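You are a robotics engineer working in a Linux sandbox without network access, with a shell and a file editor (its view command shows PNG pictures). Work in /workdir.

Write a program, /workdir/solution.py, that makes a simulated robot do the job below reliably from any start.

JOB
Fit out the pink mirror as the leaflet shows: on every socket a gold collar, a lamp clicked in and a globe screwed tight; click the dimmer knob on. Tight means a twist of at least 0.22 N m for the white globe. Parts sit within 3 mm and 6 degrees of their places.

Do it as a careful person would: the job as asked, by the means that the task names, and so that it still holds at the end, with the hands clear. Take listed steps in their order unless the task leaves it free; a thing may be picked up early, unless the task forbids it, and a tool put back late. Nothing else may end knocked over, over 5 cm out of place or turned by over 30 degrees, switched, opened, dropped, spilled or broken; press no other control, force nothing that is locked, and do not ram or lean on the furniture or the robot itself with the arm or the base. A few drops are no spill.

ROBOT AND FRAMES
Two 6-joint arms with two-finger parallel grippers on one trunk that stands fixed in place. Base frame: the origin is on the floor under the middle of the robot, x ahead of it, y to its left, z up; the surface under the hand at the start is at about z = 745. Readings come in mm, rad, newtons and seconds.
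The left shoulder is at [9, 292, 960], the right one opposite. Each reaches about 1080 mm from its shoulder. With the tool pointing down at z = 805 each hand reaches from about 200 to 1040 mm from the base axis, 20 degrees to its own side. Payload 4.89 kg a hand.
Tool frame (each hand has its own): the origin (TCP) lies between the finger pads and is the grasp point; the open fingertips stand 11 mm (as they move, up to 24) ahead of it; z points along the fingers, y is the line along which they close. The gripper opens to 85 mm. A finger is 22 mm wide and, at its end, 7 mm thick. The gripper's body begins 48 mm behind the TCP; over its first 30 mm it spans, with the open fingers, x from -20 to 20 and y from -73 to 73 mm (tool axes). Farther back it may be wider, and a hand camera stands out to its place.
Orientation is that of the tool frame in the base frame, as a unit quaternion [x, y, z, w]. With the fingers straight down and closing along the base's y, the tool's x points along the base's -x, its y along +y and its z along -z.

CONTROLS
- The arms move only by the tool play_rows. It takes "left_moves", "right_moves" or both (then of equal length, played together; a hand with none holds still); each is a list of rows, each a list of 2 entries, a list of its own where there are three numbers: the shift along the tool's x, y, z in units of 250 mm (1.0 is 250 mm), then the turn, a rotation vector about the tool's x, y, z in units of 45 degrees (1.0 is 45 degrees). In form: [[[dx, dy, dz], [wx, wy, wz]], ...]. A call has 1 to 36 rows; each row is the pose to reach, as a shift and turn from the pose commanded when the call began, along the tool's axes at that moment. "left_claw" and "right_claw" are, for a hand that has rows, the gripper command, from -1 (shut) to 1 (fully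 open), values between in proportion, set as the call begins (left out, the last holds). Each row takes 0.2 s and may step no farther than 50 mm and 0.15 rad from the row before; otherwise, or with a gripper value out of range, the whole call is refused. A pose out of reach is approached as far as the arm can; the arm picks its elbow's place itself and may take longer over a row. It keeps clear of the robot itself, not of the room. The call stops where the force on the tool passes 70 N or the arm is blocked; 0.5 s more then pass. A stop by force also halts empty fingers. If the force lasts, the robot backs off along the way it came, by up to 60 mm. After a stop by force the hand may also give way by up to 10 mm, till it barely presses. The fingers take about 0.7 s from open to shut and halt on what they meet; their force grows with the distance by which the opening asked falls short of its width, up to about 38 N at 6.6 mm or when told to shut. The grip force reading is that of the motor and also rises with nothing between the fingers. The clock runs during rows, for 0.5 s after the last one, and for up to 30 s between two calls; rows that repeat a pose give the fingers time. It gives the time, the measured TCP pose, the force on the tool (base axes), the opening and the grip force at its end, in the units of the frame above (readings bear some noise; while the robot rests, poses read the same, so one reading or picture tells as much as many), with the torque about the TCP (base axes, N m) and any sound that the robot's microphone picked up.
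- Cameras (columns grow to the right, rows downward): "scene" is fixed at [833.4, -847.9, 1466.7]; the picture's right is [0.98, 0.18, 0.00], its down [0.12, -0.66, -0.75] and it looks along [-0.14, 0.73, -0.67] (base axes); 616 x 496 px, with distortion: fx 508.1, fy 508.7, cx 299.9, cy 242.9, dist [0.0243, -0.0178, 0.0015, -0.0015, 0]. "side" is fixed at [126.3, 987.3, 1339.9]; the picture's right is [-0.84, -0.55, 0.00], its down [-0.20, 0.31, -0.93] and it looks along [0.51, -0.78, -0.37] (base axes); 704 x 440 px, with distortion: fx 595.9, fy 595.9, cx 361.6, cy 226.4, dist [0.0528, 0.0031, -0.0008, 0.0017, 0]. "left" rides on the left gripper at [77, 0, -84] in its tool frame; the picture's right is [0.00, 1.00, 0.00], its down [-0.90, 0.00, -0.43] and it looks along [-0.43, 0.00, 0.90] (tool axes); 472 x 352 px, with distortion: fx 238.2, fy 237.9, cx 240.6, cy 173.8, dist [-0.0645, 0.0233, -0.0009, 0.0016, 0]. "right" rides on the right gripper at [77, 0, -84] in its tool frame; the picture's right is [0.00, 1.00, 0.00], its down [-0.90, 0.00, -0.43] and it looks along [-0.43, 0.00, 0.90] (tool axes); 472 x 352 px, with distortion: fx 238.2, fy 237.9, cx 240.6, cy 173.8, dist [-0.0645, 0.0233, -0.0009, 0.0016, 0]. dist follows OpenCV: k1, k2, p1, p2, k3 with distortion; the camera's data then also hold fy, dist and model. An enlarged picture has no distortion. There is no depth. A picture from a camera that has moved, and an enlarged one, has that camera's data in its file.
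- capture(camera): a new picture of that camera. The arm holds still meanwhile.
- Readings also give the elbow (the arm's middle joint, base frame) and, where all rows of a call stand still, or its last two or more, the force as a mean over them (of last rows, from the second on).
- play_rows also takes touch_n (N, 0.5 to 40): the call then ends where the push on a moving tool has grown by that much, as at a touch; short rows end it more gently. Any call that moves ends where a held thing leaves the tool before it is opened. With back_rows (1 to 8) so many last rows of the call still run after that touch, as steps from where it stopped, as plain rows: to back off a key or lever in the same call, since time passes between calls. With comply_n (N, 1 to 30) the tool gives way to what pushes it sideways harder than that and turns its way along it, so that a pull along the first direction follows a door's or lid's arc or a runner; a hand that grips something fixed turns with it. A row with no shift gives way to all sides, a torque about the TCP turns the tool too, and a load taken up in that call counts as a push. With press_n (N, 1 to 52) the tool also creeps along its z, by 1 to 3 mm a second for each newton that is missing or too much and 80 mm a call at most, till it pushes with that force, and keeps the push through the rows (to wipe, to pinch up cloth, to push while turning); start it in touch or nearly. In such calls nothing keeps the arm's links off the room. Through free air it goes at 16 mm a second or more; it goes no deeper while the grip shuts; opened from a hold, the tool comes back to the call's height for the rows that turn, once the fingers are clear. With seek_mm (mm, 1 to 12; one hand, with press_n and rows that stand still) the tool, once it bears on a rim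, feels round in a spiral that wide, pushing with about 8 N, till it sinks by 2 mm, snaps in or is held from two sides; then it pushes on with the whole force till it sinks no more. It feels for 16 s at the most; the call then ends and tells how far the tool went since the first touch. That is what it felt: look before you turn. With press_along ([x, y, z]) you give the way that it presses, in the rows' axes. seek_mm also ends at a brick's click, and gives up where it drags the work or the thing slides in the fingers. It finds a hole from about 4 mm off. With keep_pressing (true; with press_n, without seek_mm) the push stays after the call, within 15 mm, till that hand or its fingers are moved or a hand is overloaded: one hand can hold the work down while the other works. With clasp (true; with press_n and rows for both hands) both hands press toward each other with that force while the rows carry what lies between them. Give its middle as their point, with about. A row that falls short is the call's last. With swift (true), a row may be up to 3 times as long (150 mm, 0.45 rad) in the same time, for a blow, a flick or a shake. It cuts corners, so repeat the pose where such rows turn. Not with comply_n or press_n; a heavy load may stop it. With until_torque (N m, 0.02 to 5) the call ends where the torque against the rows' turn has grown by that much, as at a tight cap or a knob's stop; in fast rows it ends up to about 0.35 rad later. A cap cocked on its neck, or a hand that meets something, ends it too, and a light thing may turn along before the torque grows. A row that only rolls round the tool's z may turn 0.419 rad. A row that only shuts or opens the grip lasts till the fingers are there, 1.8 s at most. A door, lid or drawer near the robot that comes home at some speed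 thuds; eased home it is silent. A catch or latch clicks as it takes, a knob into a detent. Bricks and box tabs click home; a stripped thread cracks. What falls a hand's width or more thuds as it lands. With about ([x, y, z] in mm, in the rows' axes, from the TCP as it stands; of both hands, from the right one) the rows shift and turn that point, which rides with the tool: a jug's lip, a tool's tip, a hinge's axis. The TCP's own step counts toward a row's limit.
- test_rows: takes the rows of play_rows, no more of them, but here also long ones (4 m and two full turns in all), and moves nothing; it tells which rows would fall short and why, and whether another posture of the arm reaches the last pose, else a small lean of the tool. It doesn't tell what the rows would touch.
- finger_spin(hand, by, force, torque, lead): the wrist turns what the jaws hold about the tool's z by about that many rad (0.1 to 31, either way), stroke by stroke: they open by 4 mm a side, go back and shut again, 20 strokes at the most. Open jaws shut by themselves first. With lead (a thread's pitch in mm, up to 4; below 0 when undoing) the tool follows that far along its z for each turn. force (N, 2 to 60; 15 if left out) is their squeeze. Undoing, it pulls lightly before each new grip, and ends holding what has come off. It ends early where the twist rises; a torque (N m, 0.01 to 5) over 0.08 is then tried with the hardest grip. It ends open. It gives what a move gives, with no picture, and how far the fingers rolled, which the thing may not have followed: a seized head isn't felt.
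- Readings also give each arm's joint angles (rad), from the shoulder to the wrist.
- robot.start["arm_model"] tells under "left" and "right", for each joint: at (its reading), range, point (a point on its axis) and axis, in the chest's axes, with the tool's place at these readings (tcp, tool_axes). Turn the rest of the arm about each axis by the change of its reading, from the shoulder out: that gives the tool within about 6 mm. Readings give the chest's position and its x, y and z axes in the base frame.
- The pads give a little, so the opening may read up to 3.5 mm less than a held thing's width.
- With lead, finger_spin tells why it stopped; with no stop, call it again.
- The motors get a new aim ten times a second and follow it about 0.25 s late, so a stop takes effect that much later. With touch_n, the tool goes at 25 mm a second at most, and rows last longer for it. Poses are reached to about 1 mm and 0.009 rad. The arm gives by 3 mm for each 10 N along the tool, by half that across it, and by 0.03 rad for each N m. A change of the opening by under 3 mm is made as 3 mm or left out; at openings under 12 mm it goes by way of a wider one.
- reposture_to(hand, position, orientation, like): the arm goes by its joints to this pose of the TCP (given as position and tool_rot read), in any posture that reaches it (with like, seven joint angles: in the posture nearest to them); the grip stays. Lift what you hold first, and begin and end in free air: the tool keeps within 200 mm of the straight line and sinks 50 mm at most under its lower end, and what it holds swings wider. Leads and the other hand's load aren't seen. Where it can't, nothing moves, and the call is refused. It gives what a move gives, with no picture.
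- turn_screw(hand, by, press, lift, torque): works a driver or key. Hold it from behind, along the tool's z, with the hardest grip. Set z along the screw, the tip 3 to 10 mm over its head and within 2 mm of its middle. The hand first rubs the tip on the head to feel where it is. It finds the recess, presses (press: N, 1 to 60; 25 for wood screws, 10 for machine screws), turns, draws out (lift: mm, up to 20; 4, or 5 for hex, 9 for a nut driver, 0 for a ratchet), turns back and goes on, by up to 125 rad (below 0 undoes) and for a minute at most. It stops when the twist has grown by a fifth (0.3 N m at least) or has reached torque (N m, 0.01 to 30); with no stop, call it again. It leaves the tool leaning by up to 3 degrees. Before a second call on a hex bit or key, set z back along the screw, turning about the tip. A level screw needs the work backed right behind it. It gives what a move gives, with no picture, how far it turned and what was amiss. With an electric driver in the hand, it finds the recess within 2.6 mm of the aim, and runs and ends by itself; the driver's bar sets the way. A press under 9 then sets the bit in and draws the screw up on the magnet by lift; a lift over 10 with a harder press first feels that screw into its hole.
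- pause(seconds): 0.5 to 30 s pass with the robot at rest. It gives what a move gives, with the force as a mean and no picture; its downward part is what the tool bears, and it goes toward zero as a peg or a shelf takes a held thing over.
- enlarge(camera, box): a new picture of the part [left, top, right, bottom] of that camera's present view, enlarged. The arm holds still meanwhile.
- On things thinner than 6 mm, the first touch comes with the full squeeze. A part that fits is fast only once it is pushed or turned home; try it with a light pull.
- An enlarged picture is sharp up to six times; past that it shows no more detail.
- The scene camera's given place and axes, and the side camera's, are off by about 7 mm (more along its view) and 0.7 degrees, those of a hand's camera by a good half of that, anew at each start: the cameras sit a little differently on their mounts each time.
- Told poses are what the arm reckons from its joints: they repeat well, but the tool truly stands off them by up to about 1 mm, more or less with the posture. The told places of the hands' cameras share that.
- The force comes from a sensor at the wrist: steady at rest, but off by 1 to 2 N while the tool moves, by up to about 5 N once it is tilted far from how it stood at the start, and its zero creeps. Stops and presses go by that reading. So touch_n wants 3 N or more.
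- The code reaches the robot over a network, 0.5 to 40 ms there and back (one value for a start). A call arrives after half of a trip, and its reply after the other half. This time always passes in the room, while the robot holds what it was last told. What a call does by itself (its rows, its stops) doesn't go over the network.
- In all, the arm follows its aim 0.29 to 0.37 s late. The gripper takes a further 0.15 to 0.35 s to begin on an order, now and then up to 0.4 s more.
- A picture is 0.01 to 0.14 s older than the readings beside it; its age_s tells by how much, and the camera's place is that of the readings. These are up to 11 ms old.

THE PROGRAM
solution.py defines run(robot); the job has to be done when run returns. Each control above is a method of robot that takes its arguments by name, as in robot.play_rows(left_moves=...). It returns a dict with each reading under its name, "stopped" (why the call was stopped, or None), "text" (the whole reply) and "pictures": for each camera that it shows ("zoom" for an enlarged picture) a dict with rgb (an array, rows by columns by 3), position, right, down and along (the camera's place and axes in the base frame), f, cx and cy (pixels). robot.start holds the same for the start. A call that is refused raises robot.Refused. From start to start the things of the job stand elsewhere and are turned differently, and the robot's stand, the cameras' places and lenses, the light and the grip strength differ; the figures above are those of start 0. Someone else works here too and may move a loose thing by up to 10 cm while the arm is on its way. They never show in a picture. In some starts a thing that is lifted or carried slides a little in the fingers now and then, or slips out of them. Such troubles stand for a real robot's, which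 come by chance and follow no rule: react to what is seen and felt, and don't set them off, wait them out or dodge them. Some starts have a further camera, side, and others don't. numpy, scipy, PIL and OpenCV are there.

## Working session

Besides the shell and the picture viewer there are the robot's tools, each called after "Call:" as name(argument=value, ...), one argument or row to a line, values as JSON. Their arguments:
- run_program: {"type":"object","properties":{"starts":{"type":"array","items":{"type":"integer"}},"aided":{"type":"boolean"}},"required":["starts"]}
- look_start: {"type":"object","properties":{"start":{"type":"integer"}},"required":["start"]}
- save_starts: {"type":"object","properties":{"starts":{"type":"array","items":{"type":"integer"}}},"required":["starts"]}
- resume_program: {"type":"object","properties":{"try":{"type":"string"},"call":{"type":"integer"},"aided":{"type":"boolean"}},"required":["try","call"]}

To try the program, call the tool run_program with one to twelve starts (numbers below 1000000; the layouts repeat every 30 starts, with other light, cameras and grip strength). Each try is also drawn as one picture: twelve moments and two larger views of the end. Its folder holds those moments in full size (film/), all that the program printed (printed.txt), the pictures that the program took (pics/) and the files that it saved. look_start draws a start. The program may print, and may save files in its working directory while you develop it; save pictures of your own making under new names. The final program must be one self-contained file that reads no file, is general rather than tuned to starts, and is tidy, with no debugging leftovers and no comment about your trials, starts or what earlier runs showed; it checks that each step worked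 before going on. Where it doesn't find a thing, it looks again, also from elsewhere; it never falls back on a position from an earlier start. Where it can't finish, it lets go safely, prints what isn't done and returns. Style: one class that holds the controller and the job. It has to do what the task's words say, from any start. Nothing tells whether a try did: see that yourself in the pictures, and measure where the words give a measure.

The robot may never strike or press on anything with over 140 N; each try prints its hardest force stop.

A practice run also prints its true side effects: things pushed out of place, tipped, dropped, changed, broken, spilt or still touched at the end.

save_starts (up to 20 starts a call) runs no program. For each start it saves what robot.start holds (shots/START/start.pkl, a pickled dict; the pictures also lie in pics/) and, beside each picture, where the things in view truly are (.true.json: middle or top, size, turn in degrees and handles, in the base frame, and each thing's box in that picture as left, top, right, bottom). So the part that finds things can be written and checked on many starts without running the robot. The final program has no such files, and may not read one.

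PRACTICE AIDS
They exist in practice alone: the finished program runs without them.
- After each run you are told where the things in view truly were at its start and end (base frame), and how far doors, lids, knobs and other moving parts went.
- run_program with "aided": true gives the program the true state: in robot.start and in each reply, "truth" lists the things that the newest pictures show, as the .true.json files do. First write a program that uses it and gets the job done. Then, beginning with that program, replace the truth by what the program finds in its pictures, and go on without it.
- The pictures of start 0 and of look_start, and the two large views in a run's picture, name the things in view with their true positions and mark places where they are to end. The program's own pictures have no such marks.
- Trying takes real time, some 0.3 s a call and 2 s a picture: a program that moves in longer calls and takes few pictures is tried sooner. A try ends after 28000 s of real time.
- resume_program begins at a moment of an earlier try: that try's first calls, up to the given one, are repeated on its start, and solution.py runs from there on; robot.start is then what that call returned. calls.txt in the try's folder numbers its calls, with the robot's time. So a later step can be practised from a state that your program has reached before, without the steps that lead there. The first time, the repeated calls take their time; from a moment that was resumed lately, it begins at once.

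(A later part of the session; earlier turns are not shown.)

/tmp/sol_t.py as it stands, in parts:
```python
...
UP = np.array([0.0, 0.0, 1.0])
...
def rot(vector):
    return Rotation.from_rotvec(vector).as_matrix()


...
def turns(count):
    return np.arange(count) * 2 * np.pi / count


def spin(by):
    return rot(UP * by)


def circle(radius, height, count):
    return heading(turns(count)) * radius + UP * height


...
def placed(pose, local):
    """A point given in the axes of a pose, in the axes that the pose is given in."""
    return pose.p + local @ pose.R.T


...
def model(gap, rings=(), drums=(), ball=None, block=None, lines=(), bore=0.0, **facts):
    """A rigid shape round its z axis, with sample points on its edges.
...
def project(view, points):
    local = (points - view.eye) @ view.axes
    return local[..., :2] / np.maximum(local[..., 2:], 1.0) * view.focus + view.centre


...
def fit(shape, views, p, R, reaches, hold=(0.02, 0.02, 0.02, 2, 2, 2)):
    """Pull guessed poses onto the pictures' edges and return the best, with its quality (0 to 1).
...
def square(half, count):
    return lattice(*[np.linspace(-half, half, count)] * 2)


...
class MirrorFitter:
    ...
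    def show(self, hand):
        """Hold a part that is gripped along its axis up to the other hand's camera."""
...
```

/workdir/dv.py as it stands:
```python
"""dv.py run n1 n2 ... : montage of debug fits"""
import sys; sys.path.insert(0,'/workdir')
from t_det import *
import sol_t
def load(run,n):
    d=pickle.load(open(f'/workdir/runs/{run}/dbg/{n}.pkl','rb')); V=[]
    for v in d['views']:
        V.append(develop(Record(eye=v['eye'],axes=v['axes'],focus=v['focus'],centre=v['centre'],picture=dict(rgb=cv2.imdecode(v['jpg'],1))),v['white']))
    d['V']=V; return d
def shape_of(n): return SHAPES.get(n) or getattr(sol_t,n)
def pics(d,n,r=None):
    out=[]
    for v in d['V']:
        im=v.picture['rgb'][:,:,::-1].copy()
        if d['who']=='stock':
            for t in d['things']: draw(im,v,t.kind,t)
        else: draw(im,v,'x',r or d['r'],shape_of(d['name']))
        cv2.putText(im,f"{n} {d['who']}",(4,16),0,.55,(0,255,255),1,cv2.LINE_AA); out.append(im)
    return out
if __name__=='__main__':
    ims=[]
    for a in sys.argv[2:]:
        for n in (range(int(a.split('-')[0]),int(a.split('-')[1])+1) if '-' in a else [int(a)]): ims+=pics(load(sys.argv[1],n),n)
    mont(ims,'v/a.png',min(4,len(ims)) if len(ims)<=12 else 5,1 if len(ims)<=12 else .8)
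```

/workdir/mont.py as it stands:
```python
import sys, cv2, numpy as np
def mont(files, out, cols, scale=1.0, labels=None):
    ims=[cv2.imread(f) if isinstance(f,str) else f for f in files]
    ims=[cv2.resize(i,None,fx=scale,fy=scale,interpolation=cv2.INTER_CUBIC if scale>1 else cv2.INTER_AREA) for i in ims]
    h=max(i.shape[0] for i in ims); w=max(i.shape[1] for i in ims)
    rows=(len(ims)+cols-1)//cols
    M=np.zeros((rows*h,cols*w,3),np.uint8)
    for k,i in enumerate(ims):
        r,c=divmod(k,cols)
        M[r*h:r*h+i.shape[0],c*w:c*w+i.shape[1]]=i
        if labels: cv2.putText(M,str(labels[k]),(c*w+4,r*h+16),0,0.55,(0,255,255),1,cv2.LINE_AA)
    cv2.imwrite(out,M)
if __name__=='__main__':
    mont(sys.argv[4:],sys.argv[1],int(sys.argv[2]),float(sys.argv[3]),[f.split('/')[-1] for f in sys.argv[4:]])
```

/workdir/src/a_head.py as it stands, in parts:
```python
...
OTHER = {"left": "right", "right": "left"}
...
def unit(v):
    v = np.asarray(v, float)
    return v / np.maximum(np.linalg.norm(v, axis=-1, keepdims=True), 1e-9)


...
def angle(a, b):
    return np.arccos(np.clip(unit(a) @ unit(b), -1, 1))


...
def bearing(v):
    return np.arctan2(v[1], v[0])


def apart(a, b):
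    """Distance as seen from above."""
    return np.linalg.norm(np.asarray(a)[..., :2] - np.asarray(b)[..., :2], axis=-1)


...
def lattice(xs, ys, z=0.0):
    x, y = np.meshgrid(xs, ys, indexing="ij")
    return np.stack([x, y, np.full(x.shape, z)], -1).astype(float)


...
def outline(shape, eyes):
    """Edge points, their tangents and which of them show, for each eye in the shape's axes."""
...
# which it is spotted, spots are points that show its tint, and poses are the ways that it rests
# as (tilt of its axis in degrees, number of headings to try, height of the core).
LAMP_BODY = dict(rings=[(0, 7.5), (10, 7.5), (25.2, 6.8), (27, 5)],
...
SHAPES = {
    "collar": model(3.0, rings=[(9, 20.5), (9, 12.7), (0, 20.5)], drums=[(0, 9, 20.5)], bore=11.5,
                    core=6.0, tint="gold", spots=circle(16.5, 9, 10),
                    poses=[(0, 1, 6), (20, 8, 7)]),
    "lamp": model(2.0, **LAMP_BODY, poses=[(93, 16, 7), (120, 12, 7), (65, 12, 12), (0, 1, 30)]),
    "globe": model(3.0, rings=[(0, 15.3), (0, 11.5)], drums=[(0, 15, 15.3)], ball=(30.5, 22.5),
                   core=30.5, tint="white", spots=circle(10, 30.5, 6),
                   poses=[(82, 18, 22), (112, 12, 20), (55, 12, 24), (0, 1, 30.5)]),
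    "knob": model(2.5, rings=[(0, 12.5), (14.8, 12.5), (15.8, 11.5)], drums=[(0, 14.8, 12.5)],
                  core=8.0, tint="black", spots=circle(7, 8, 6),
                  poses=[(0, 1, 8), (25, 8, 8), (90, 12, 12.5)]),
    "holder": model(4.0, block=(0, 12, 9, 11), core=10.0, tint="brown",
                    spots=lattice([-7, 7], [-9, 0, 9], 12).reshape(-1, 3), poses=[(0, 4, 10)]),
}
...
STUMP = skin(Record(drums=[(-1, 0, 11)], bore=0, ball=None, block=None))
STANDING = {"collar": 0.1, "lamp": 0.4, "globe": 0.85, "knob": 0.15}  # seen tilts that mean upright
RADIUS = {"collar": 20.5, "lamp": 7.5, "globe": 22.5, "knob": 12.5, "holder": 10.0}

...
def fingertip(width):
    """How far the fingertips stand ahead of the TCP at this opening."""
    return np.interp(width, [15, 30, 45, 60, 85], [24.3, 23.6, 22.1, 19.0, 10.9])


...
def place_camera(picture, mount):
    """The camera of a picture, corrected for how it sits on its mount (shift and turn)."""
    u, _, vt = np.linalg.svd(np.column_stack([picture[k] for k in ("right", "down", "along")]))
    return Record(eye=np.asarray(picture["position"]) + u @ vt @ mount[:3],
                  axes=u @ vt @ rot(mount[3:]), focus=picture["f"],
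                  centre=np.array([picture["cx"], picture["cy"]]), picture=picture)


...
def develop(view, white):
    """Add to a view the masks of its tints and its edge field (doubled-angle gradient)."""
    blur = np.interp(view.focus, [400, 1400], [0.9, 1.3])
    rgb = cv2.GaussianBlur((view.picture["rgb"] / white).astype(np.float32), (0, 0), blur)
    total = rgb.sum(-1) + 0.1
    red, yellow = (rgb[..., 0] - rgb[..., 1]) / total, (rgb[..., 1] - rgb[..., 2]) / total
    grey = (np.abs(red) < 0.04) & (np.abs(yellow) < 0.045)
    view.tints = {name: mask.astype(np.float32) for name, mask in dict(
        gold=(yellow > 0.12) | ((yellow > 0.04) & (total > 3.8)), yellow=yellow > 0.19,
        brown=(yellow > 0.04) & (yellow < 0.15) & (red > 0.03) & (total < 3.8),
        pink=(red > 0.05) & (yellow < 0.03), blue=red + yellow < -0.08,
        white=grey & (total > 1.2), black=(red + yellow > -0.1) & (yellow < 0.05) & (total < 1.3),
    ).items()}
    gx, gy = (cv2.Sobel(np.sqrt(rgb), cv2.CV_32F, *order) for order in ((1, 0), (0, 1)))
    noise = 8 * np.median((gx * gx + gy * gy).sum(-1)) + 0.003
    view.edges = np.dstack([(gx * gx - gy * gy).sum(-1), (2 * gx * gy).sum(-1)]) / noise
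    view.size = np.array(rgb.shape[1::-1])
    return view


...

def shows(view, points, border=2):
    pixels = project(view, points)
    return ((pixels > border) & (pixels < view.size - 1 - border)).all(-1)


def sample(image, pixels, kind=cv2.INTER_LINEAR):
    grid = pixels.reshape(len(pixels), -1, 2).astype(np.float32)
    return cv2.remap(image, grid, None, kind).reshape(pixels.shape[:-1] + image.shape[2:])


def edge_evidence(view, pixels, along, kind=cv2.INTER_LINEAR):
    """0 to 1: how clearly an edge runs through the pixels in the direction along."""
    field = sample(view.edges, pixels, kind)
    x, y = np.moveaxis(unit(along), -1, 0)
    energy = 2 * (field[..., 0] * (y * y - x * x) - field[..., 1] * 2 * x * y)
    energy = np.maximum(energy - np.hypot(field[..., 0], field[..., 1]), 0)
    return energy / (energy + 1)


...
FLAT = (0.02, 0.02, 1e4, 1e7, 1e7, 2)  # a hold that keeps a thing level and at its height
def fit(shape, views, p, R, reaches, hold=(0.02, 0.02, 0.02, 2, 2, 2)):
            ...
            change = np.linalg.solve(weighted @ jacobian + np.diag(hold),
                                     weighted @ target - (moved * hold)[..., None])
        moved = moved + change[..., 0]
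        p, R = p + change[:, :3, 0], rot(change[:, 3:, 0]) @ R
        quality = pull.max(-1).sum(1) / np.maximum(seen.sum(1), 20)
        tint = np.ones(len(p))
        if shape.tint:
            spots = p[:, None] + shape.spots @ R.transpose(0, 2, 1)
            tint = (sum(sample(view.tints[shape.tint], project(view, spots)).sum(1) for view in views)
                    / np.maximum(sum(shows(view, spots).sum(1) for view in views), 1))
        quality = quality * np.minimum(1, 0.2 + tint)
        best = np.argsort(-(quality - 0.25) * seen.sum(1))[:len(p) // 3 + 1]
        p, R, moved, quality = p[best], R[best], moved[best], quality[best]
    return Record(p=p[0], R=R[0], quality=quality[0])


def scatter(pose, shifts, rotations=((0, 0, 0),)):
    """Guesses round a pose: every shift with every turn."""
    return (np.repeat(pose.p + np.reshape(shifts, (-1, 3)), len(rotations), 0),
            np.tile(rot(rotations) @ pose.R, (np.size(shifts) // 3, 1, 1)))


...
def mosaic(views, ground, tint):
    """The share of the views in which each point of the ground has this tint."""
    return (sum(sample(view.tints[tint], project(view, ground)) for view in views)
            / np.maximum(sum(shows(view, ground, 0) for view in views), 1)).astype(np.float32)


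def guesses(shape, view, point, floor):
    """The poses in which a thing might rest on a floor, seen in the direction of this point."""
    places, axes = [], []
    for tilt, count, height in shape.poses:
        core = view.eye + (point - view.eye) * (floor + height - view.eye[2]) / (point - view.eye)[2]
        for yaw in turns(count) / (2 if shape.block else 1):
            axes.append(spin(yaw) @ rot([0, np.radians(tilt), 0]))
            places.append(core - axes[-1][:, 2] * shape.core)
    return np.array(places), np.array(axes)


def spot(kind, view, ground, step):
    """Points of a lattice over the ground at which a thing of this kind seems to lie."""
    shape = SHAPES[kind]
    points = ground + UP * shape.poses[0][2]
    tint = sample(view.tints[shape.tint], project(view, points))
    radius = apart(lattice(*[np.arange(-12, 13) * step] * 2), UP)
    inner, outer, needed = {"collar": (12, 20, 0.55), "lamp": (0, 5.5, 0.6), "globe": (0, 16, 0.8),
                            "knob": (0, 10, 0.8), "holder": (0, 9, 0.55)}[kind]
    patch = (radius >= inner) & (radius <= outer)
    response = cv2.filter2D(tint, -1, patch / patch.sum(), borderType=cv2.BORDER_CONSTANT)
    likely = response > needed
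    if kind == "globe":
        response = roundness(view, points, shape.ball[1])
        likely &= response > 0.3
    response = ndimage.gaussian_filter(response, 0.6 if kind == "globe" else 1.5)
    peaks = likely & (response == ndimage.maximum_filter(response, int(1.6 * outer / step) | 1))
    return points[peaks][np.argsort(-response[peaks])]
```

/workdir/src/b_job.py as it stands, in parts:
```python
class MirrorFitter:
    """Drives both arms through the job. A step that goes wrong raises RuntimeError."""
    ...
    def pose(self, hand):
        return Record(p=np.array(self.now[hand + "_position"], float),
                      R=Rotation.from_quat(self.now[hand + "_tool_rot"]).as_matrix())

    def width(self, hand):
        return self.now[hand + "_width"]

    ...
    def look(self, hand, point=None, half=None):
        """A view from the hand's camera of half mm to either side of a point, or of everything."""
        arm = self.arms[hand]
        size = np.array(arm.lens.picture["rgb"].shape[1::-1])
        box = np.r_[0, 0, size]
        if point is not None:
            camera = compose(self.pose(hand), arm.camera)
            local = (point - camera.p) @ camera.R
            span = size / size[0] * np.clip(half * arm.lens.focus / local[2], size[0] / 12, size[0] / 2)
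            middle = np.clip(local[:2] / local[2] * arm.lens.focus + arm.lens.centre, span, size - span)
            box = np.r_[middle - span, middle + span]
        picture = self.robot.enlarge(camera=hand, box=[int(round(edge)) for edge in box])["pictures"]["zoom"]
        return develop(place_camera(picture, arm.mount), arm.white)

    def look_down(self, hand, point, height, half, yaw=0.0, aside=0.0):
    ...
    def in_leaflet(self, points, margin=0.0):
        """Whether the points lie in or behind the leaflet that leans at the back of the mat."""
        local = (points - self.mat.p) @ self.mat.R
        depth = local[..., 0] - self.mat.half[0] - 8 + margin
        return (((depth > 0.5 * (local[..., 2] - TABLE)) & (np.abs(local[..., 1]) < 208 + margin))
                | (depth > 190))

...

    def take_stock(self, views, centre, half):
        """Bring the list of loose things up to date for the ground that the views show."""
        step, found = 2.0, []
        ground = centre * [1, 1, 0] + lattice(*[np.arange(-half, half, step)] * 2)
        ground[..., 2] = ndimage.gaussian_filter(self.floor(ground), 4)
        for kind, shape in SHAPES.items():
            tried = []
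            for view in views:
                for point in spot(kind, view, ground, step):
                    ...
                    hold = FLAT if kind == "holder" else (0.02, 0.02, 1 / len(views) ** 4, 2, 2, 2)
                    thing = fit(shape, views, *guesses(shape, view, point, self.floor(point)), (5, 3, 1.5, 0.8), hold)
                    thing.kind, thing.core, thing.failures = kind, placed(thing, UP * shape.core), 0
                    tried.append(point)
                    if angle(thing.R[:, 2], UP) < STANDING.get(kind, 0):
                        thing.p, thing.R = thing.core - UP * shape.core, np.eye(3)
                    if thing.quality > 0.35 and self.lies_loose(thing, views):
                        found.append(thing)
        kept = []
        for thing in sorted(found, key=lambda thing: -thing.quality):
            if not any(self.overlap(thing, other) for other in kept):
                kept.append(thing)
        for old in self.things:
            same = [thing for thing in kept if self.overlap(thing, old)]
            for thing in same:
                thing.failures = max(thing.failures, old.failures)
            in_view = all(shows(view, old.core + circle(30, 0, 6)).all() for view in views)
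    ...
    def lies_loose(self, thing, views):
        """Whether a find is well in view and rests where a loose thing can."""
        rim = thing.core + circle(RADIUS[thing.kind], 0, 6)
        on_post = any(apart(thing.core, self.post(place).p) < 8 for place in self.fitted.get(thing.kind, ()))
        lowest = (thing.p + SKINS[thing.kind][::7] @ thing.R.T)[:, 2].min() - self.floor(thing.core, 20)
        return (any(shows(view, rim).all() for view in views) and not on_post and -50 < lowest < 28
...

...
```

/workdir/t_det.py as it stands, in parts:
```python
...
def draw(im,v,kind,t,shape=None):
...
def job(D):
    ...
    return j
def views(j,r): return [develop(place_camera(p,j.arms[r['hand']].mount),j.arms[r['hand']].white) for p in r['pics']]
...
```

View /workdir/v/a.png

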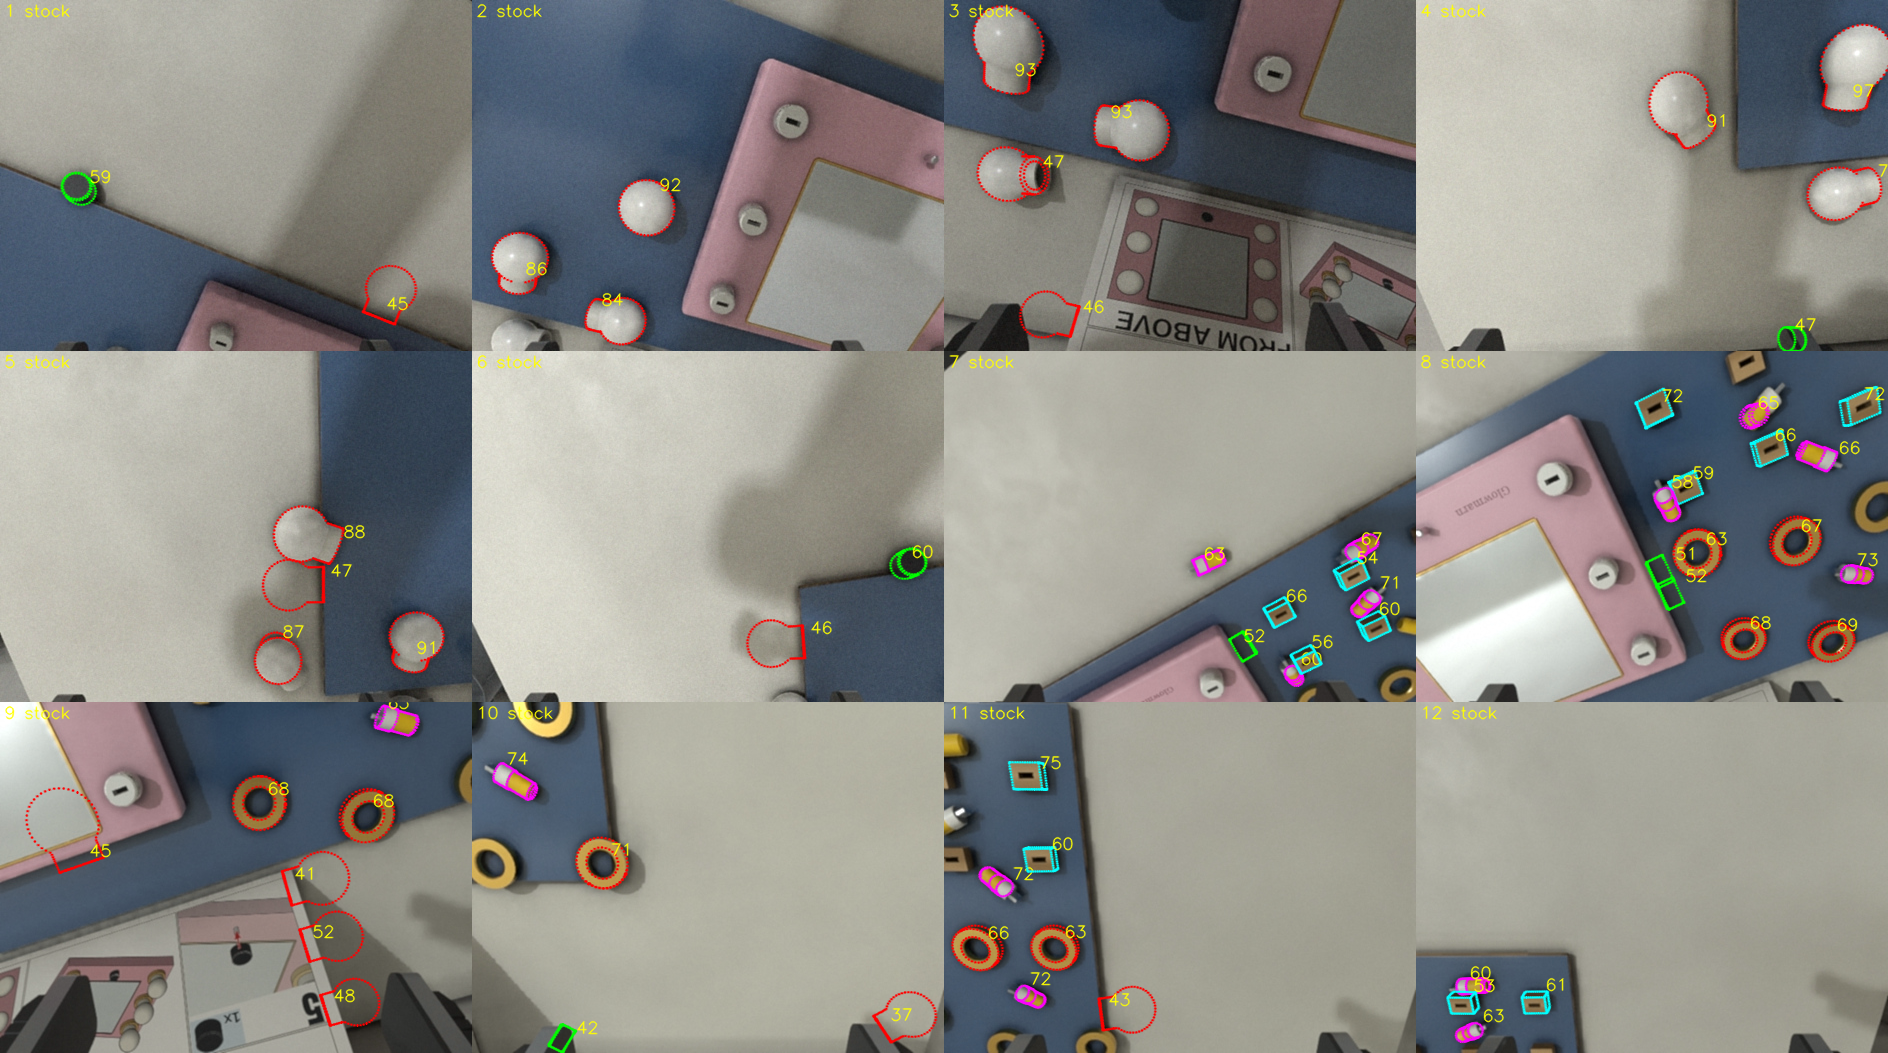

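```bash
cd /workdir; sed -n '687,744p' runs/013_start0/log.txt | grep "STOCK\|^@\|pick" | cut -c1-220; grep -n " k\[ *60" runs/013_start0/log.txt | cut -c1-200; python3 dv.py 013_start0 110-113 77 78 80 84 85
```

```text
@t926 r1267 fit_one knob vacant [6] known 5 ck 926.0
  STOCK96 
@t936 r1276 TROUBLE the knob is no longer there
@t938 r1279 fit_one knob vacant [6] known 4 ck 937.7
  STOCK97 l[736 143 761] 91 q0.64; c[780 150 760] 0 q0.64
@t942 r1284 TROUBLE the knob is no longer there
  STOCK98 h[724 232 763] 0 q0.75; h[724 304 763] 0 q0.73; c[805 305 760] 0 q0.73; c[780 149 762] 6 q0.67; l[701 222 783] 0 q0.67; h[725 161 763] 0 q0.63; c[879 161 760] 0 q0.59; g[828  21 804] 110 q0.55; l[735 142 756] 1
  STOCK99 c[806 304 761] 10 q0.75; c[919 333 759] 0 q0.66; c[880 161 761] 0 q0.61; g[999 182 758] 98 q0.57; h[725 304 763] 0 q0.51; g[1029  206  769] 103 q0.48
  STOCK100 c[879 161 760] 0 q0.64
  STOCK101 l[735 139 765] 67 q0.61; k[881 -10 764] 102 q0.41; h[724 159 763] 0 q0.40; k[ 880 -117  764] 102 q0.36
  STOCK102 c[880 162 761] 0 q0.74; c[805 305 761] 0 q0.70; c[781 150 760] 0 q0.66; h[725 233 763] 0 q0.65; l[700 229 759] 127 q0.63; l[643 252 761] 118 q0.61; h[725 305 763] 0 q0.60; h[663 232 763] 0 q0.59; l[738 142 760
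  STOCK103 g[ 571 -161  777] 0 q0.78; l[587 133 751] 122 q0.71; l[733 137 772] 35 q0.69; h[662 160 763] 0 q0.65; c[779 149 761] 0 q0.64; h[724 161 763] 0 q0.54; g[ 584 -138  769] 102 q0.39
  STOCK104 l[587 136 749] 129 q0.60; g[ 587 -144  763] 89 q0.58
  STOCK105 l[591 130 746] 98 q0.61; h[663 161 763] 0 q0.39
  STOCK106 g[ 569 -159  779] 57 q0.78; l[587 133 750] 96 q0.54; g[ 331 -130  765] 84 q0.38
  STOCK107 g[ 572 -160  776] 0 q0.92; k[ 300 -127  757] 90 q0.39
  STOCK108 g[ 897 -239  777] 81 q0.70; g[ 960 -338  769] 102 q0.64; g[ 957 -284  768] 105 q0.47; g[ 766 -430  771] 49 q0.43
  STOCK109 g[ 755 -441  763] 89 q0.83; g[ 570 -163  775] 0 q0.66; k[ 606 -321  752] 29 q0.58
@t1001 r1352 fit_one knob vacant [6] known 6 ck 1000.8
  STOCK110 k[ 603 -321  756] 14 q0.41
@t1006 r1358 pick knob [ 603.4 -321.   756.5] tilt 14 right fit cost 2.1 lean 14 open 38 place 6
  #678 t1009.1 r2.6 travel<pick r n11 claw=-0.11 p[592.1, -333.7, 823.9] F[-0.7, -0.2, 1.2] T0.02 w37.5/0 q0.36  
  FIT111 pick knob q0.35 d[ 1.7 -1.1 -0. ] tilt0.1
  #680 t1010.4 r1.1 settle<pick r n3  p[593.7, -334.9, 823.9] F[-0.5, -0.1, 1.2] T0.04 w37.5/0 q0.36  
  #681 t1011.4 r0.9 settle<pick r n2  p[593.3, -333.5, 825.2] F[-0.5, -0.1, 0.9] T0.0 w37.5/0 q0.36  
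  #682 t1012.4 r0.8 settle<pick r n2  p[594.4, -334.5, 824.1] F[-0.7, 0.0, 0.6] T-0.01 w37.5/0 q0.36  
  #683 t1015.0 r2.3 feel<pick r n10 touch_n=5 p[602.1, -326.1, 777.3] F[-0.3, -0.1, 1.3] T0.01 w37.5/0 q0.38  
  #685 t1017.1 r1.4 pick<pick r n1  p[601.7, -325.9, 822.3] F[-0.2, -0.4, 0.1] T0.0 w24.9/38 q0.38  
@t1017 r1369 held right [ 0.7  0.  29.3] axis [ -0.4  -0.3 -57.3] blade -75
22:  STOCK1 k[ 609 -324  752] 31 q0.59; g[577 -19 764] 112 q0.45
32:  STOCK6 k[ 606 -319  752] 31 q0.61; g[ 660 -453  770] 101 q0.47
730:  STOCK109 g[ 755 -441  763] 89 q0.83; g[ 570 -163  775] 0 q0.66; k[ 606 -321  752] 29 q0.58
734:  STOCK110 k[ 603 -321  756] 14 q0.41
```

View /workdir/v/a.png

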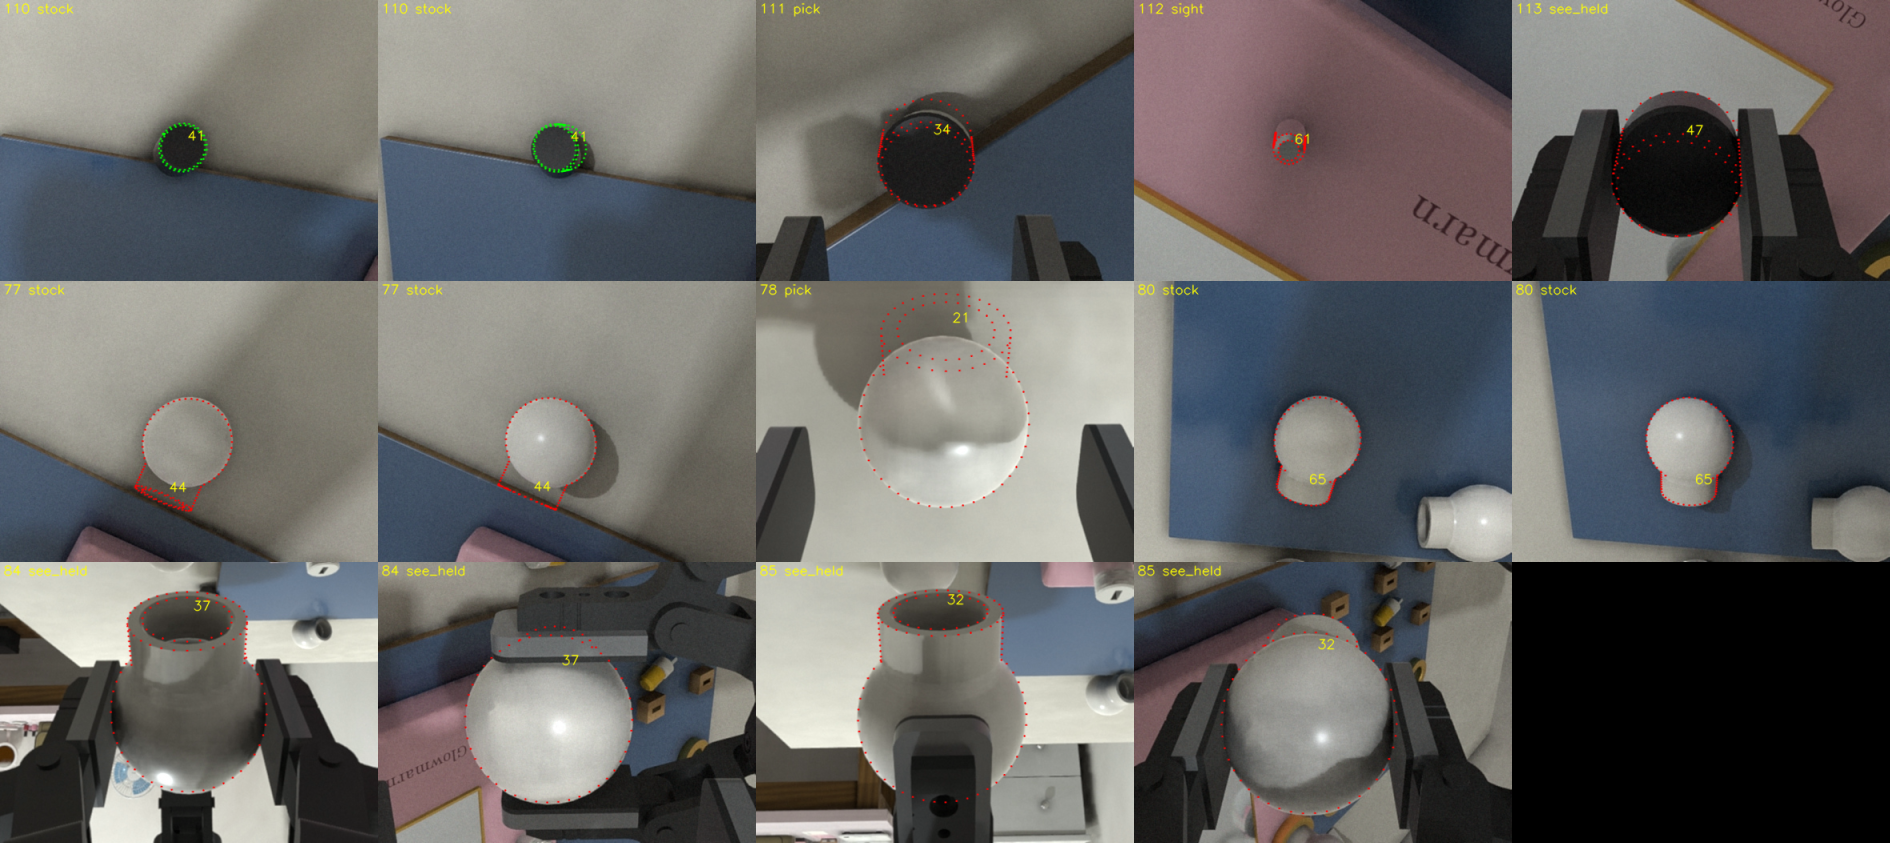

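```bash
cd /workdir; cat > /tmp/k.py <<'E'
import sys; sys.path.insert(0,'/workdir')
from dv import *
ims=[]
VV=[]
for n in (96,110,111,6,109): VV+=load('013_start0',n)['V']
c=np.array([606,-321,753.])
P,R=[],[]
for t in (0,15,30,45):
    for y in turns(12):
        for s in square(3,3).reshape(-1,3):
            R.append(spin(y)@rot([0,np.radians(t),0])); P.append(c+s-R[-1][:,2]*8)
for name,V in (('all',VV),('96',VV[:2]),('110',VV[2:4])):
  for hh in (13,14.8):
    S=model(2.5, rings=[(0, 12.5), (hh, 12.5), (hh+1, 11.5)], drums=[(0, hh, 12.5)],core=8.0, tint="black", spots=circle(7, 8, 6))
    r=fit(S,V,np.array(P),np.array(R),(4,2,1,.6)); print(name,hh,placed(r,UP*8),r.R[:,2]*57.3,r.quality)
    if name=='all': best=r
for v in VV:
    u=project(v,c).astype(int); h=int(25*v.focus/np.linalg.norm(v.eye-c))
    im=(255*(v.picture['rgb'][:,:,::-1]/255.)**.5).astype(np.uint8).copy(); i2=im.copy(); draw(i2,v,'knob',best)
    for i in (im,i2): ims.append(cv2.resize(np.pad(i,((h,h),(h,h),(0,0)))[u[1]:u[1]+2*h,u[0]:u[0]+2*h],(230,230),interpolation=cv2.INTER_CUBIC))
mont(ims[::2]+ims[1::2],'v/a.png',7,1)
E
python3 /tmp/k.py
```

```text
all 13 [ 604.4 -322.2  759.5] [-27.5  -2.9  50.2] 0.309163045864353
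all 14.8 [ 605.1 -322.3  758.1] [-26.9  -1.3  50.6] 0.3358955618063111
96 13 [ 605.9 -323.8  754.4] [-23.1   0.1  52.4] 0.1708956108369032
96 14.8 [ 604.9 -322.2  758.3] [-26.7  -1.5  50.7] 0.25706072917887945
110 13 [ 604.6 -322.9  760.3] [-28.3   4.4  49.6] 0.47380764030538747
110 14.8 [ 605.2 -322.9  759. ] [-27.    3.9  50.4] 0.4742344916033561
```

View /workdir/v/a.png

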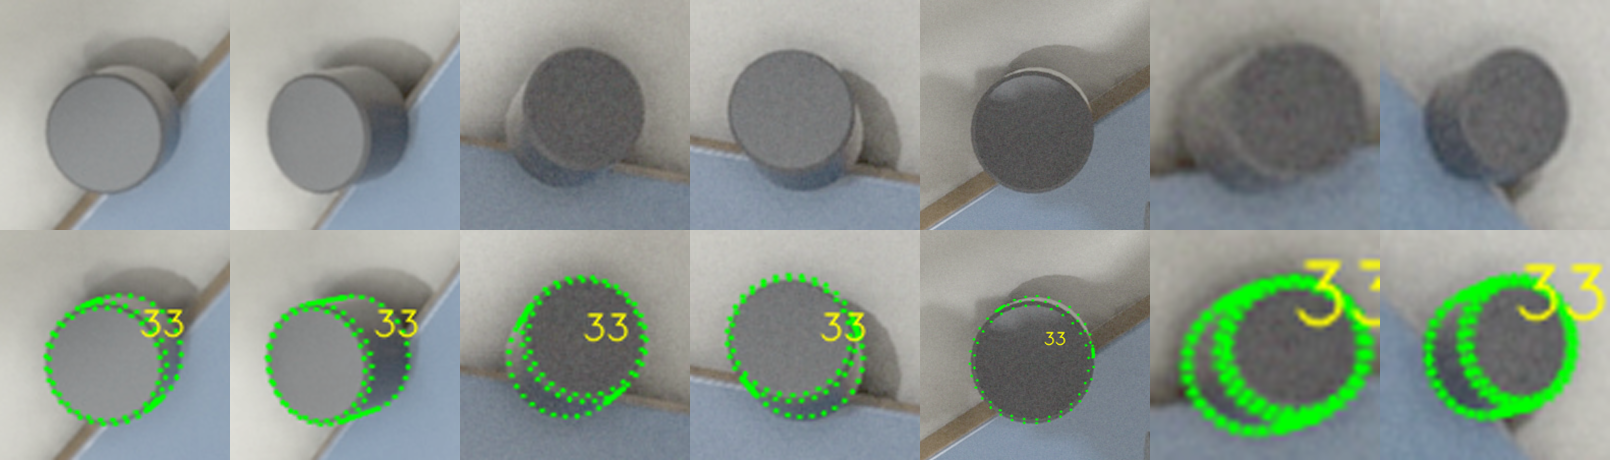

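```bash
cd /workdir; cat t_det0.py; python3 - <<'E'
a=open('src/a_head.py').read()
a=a.replace('''    view.size = np.array(rgb.shape[1::-1])
''','''    view.size = np.array(rgb.shape[1::-1])
    view.clear = np.pad(np.ones(view.size[::-1] - 6, np.uint8), 3)
''')
a=a.replace('''def shows(view, points, border=2):
    pixels = project(view, points)
    return ((pixels > border) & (pixels < view.size - 1 - border)).all(-1)


''','')
a=a.replace('''def edge_evidence(''','''def shows(view, points):
    """Whether the points lie in the picture and not behind a finger."""
    return sample(view.clear, project(view, points), cv2.INTER_NEAREST) > 0


def mask_finger(view, tool, width, side):
    """Rule out the part of a view that a finger covers."""
    corners = placed(tool, np.array([(x, side * (width / 2 + y), fingertip(width) + z) for x in (-11.5, 11.5)
                                     for y, z in ((-0.7, 0.5), (8, 0.5), (15, -6), (-0.7, -50), (15, -50))]))
    if ((corners - view.eye) @ view.axes[:, 2] > 20).all():
        cv2.fillConvexPoly(view.clear, cv2.convexHull(project(view, corners).astype(np.int32)), 0)


def edge_evidence(''')
a=a.replace("np.maximum(sum(shows(view, ground, 0) for view in views), 1))","np.maximum(sum(shows(view, ground) for view in views), 1))")
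a=a.replace('''    return (sum(sample(view.tints[tint], project(view, ground)) for view in views)''','''    return (sum(sample(view.tints[tint], project(view, ground)) * shows(view, ground) for view in views)''')
a=a.replace('''(yellow < 0.05) & (total < 1.3)''','''(yellow < 0.05) & (red < 0.04) & (total < 1.7)''')
a=a.replace('''            tint = (sum(sample(view.tints[shape.tint], project(view, spots)).sum(1) for view in views)
                    / np.maximum(sum(shows(view, spots).sum(1) for view in views), 1))
''','''            tint = mosaic(views, spots, shape.tint).mean(1)
''')
a=a.replace('''def scatter(pose''','''def closure(shape, views, pose):
    """How well the weaker sides of a fitted outline show, from 0 to 1."""
    sums, counts = np.zeros(8), np.zeros(8)
    for view in views:
        local, tangent, visible = (each[0] for each in outline(shape, (view.eye - pose.p)[None] @ pose.R))
        points, tangent = placed(pose, local), tangent @ pose.R.T
        pixels, keep = project(view, points), visible & shows(view, points)
        along = project(view, points + tangent) - pixels
        evidence = np.max([edge_evidence(view, pixels + unit(along[:, ::-1] * [1, -1]) * slack, along)
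                           for slack in (-1, 0, 1)], 0)
        sectors = (bearing((pixels - project(view, placed(pose, UP * shape.core))).T) * 4 / np.pi % 8).astype(int)
        sums += np.bincount(sectors[keep], evidence[keep], 8)
        counts += np.bincount(sectors[keep], minlength=8)
    return np.sort(sums / np.maximum(counts, 1))[1:5].mean()


def scatter(pose''')
i=a.index('def guesses('); k=a.index('def spot(')
a=a[:i]+'''def guesses(shape, poses, locate):
    """Guesses for these ways to rest; locate gives the core's place from its height."""
    places, axes = [], []
    for tilt, count, height in poses:
        for yaw in turns(count) / (2 if shape.block else 1):
            axes.append(spin(yaw) @ rot([0, np.radians(tilt), 0]))
            places.append(locate(height) - axes[-1][:, 2] * shape.core)
    return np.array(places), np.array(axes)


'''+a[k:]
a=a.replace('''poses=[(0, 1, 6), (20, 8, 7)]''','''poses=[(0, 1, 6)], odd_poses=[(20, 8, 7)]''')
a=a.replace('''poses=[(93, 16, 7), (120, 12, 7), (65, 12, 12), (0, 1, 30)])''','''poses=[(93, 16, 7), (0, 1, 30)],
                  odd_poses=[(120, 12, 7), (65, 12, 12)])''')
a=a.replace('''poses=[(82, 18, 22), (112, 12, 20), (55, 12, 24), (0, 1, 30.5)]''','''poses=[(82, 18, 22), (0, 1, 30.5)], odd_poses=[(112, 12, 20), (62, 12, 24)]''')
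a=a.replace('''poses=[(0, 1, 8), (25, 8, 8), (90, 12, 12.5)]''','''poses=[(0, 1, 8), (28, 12, 9)], odd_poses=[(90, 12, 12.5)]''')
a=a.replace('''poses=[(0, 4, 10)]''','''poses=[(0, 4, 10)], odd_poses=[]''')
a=a.replace('''# as (tilt of its axis in degrees, number of headings to try, height of the core).''','''# as (tilt of its axis in degrees, number of headings to try, height of the core). The odd poses
# can only be told from two views.''')
a=a.replace('''STANDING = {"collar": 0.1, "lamp": 0.4, "globe": 0.85, "knob": 0.15}  # seen tilts that mean upright
''','''STANDING = {"collar": 0.1, "lamp": 0.4, "knob": 0.15}  # seen tilts that mean upright
''')
a=a.replace('''    tint = sample(view.tints[shape.tint], project(view, points))
''','''    tint = mosaic([view], points, shape.tint)
''')
open('src/a_head.py','w').write(a)
b=open('src/b_job.py').read()
b=b.replace('''        return develop(place_camera(picture, arm.mount), arm.white)
''','''        view = develop(place_camera(picture, arm.mount), arm.white)
        other = self.pose(OTHER[hand])
        mask_finger(view, other, self.width(OTHER[hand]), np.sign((view.eye - other.p) @ other.R[:, 1]))
        for side in (1, -1):
            mask_finger(view, self.pose(hand), self.width(hand), side)
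        return view
''')
i=b.index('    def take_stock('); k=b.index('        kept = []')
b=b[:i]+'''    def recognise(self, kind, views, eye, point):
        """The pose that best suits a thing of this kind, seen from an eye in line with a point."""
        shape, floor, reaches = SHAPES[kind], self.floor(point), (5, 3, 1.5, 0.8)

        def on_sight_line(height):
            return eye + (point - eye) * (floor + height - eye[2]) / (point - eye)[2]

        if kind == "holder" or len(views) == 1:
            hold = FLAT if kind == "holder" else (0.02, 0.02, 1, 2e4, 2e4, 2)
            thing = fit(shape, views, *guesses(shape, shape.poses, on_sight_line), reaches, hold)
        else:
            poses = shape.poses + shape.odd_poses
            first = fit(shape, views, *guesses(shape, poses, on_sight_line), reaches)
            core = placed(first, UP * shape.core)
            if kind == "globe":
                stands = core[2] > self.floor(core, 10) + 26.5
                poses = [pose for pose in poses if (pose[0] == 0) == stands]
            thing = fit(shape, views, *guesses(shape, poses, lambda height: core), reaches[1:])
            if kind != "globe" and first.quality > thing.quality + 0.03:
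                thing = first
            if len(poses) == 1 or angle(thing.R[:, 2], UP) < STANDING.get(kind, 0):
                thing.p, thing.R = placed(thing, UP * shape.core) - UP * shape.core, np.eye(3)
        thing.kind, thing.core, thing.failures = kind, placed(thing, UP * shape.core), 0
        thing.closure = closure(shape, views, thing)
        return thing

    def take_stock(self, views, centre, half):
        """Bring the list of loose things up to date for the ground that the views show."""
        step, found = 2.0, []
        ground = centre * [1, 1, 0] + lattice(*[np.arange(-half, half, step)] * 2)
        ground[..., 2] = ndimage.gaussian_filter(self.floor(ground), 4)
        for kind in SHAPES:
            tried = []
            for view in views:
                for point in spot(kind, view, ground, step):
                    if self.in_leaflet(point, 5) or any(apart(point, old) < 0.7 * RADIUS[kind] for old in tried):
                        continue
                    tried.append(point)
                    thing = self.recognise(kind, views, view.eye, point)
                    if thing.quality > 0.25 and self.lies_loose(thing, views):
                        found.append(thing)
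'''+b[k:]
open('src/b_job.py','w').write(b)
E
cat > t_all.py <<'E'
"""replay all stock records of runs; list finds clustered"""
import sys,glob; sys.path.insert(0,'/workdir')
from dv import *
def recs(run):
    if os.path.exists(f'runs/{run}/data.pkl'):
        D=pickle.load(open(f'runs/{run}/data.pkl','rb')); j=job(D)
        for n,r in enumerate(D['rec']): yield n,j,views(j,r),r['centre'],r['half']
    else:
        j=MirrorFitter(Record(start=pickle.load(open('shots/0/start.pkl','rb'))))
        for n in sorted(int(os.path.basename(f)[:-4]) for f in glob.glob(f'runs/{run}/dbg/*.pkl')):
            if pickle.load(open(f'runs/{run}/dbg/{n}.pkl','rb'))['who']!='stock': continue
            d=load(run,n)
            for k in('level','mat','mirror','fitted'): setattr(j,k,d[k])
            yield n,j,d['V'],d['centre'],d['half']
if __name__=='__main__':
  out=[]
  for run in sys.argv[1:]:
    t0=time.time(); c=0
    for n,j,V,centre,half in recs(run):
        j.things=[]; j.take_stock(V,centre,half); c+=1
        for t in j.things:
            v=max(V,key=lambda v:shows(v,t.core+circle(20,0,6)).sum()); im=v.picture['rgb'][:,:,::-1].copy(); draw(im,v,t.kind,t); u=project(v,t.core).astype(int); h=int(40*v.focus/np.linalg.norm(v.eye-t.core))
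            crop=cv2.resize(np.pad(im,((h,h),(h,h),(0,0)))[u[1]:u[1]+2*h,u[0]:u[0]+2*h],(110,110),interpolation=cv2.INTER_CUBIC)
            out.append((t.kind,len(V),t.quality,t.closure,run,n,t.core,np.degrees(angle(t.R[:,2],UP)),crop))
    print(run,c,(time.time()-t0)/c)
  pickle.dump(out,open('/tmp/all.pkl','wb'))
E
cat > t_show.py <<'E'
import pickle,sys,cv2,numpy as np
from mont import mont
out=pickle.load(open('/tmp/all.pkl','rb')); ims=[]
for kind in sys.argv[2:]:
    L=sorted([o for o in out if o[0]==kind],key=lambda o:o[3]); print(kind,len(L),np.percentile([o[3] for o in L],[10,50,90]).round(2))
    L=L[:int(sys.argv[1])]
    for o in L:
        im=o[8].copy(); cv2.putText(im,'%d q%d c%d'%(o[1],o[2]*100,o[3]*100),(2,12),0,.42,(0,255,0),1,cv2.LINE_AA); cv2.putText(im,'%s.%d t%d'%(o[4][1:3],o[5],o[7]),(2,106),0,.4,(0,255,0),1,cv2.LINE_AA); ims.append(im)
    while len(ims)%16: ims.append(np.zeros((110,110,3),np.uint8))
mont(ims,'v/a.png',16,1)
E
python3 t_all.py 013_start0 012_start2; python3 t_show.py 64 globe knob
```

```text
import sys,glob,json,time; sys.path.insert(0,'/workdir/src')
from a_head import *
from mont import mont
np.set_printoptions(precision=1,suppress=True,linewidth=200)
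def jp(f):
    j=json.load(open(f[:-4]+'.json')); j['rgb']=cv2.imread(f)[:,:,::-1]; return j
COL=dict(collar=(0,0,255),lamp=(255,0,255),globe=(0,0,255),knob=(0,255,0),holder=(255,255,0))
def draw(im,v,kind,t,shape=None):
    L,_,s=outline(shape or SHAPES[kind],(t.R.T@(v.eye-t.p))[None])
    for u in project(v,L[s]@t.R.T+t.p): cv2.circle(im,tuple((u*16).astype(int)),10,COL.get(kind,(0,0,255)),-1,cv2.LINE_AA,4)
    u=project(v,t.p).astype(int); cv2.putText(im,'%d'%(t.quality*100),tuple(u+[8,-8]),0,.45,(0,255,255),1,cv2.LINE_AA)
if __name__=='__main__':
  ims=[]
  for s in map(int,sys.argv[1:]):
    z=sorted(glob.glob(f'runs/004_start{s}/pics/*zoom.png'))
    for k in(1,2,3,4):
        pic=jp(z[k]); white=table_colour(jp(z[0 if k<3 else 5])); t0=time.time()
        v=develop(place_camera(pic,np.zeros(6)),white); im=pic['rgb'][:,:,::-1].copy()
        d=np.r_[(v.size/2-v.centre)/v.focus,1]@v.axes.T; c=v.eye+d*(754-v.eye[2])/d[2]
        G=lattice(c[0]+np.arange(-150,200,2.),c[1]+np.arange(-220,220,2.),752); n=0
        for kind,sh in SHAPES.items():
            for pt in spot(kind,v,G,2.)[:10]:
                t=fit(sh,[v],*guesses(sh,v,pt,752),(5,3,1.5,1),hold=(.02,.02,1,2,2,2) if kind!='holder' else (.02,.02,1,1e5,1e5,2)); n+=1
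                if t.quality>.2: draw(im,v,kind,t)
        print(s,k,n,'%.1f'%(time.time()-t0),end=' | '); ims.append(im)
  mont(ims,'v/a.png',4,1)
013_start0 47 0.6111136395880516
012_start2 37 0.49200506468076965
globe 78 [0.11 0.85 0.98]
knob 38 [0.12 0.24 0.83]
```

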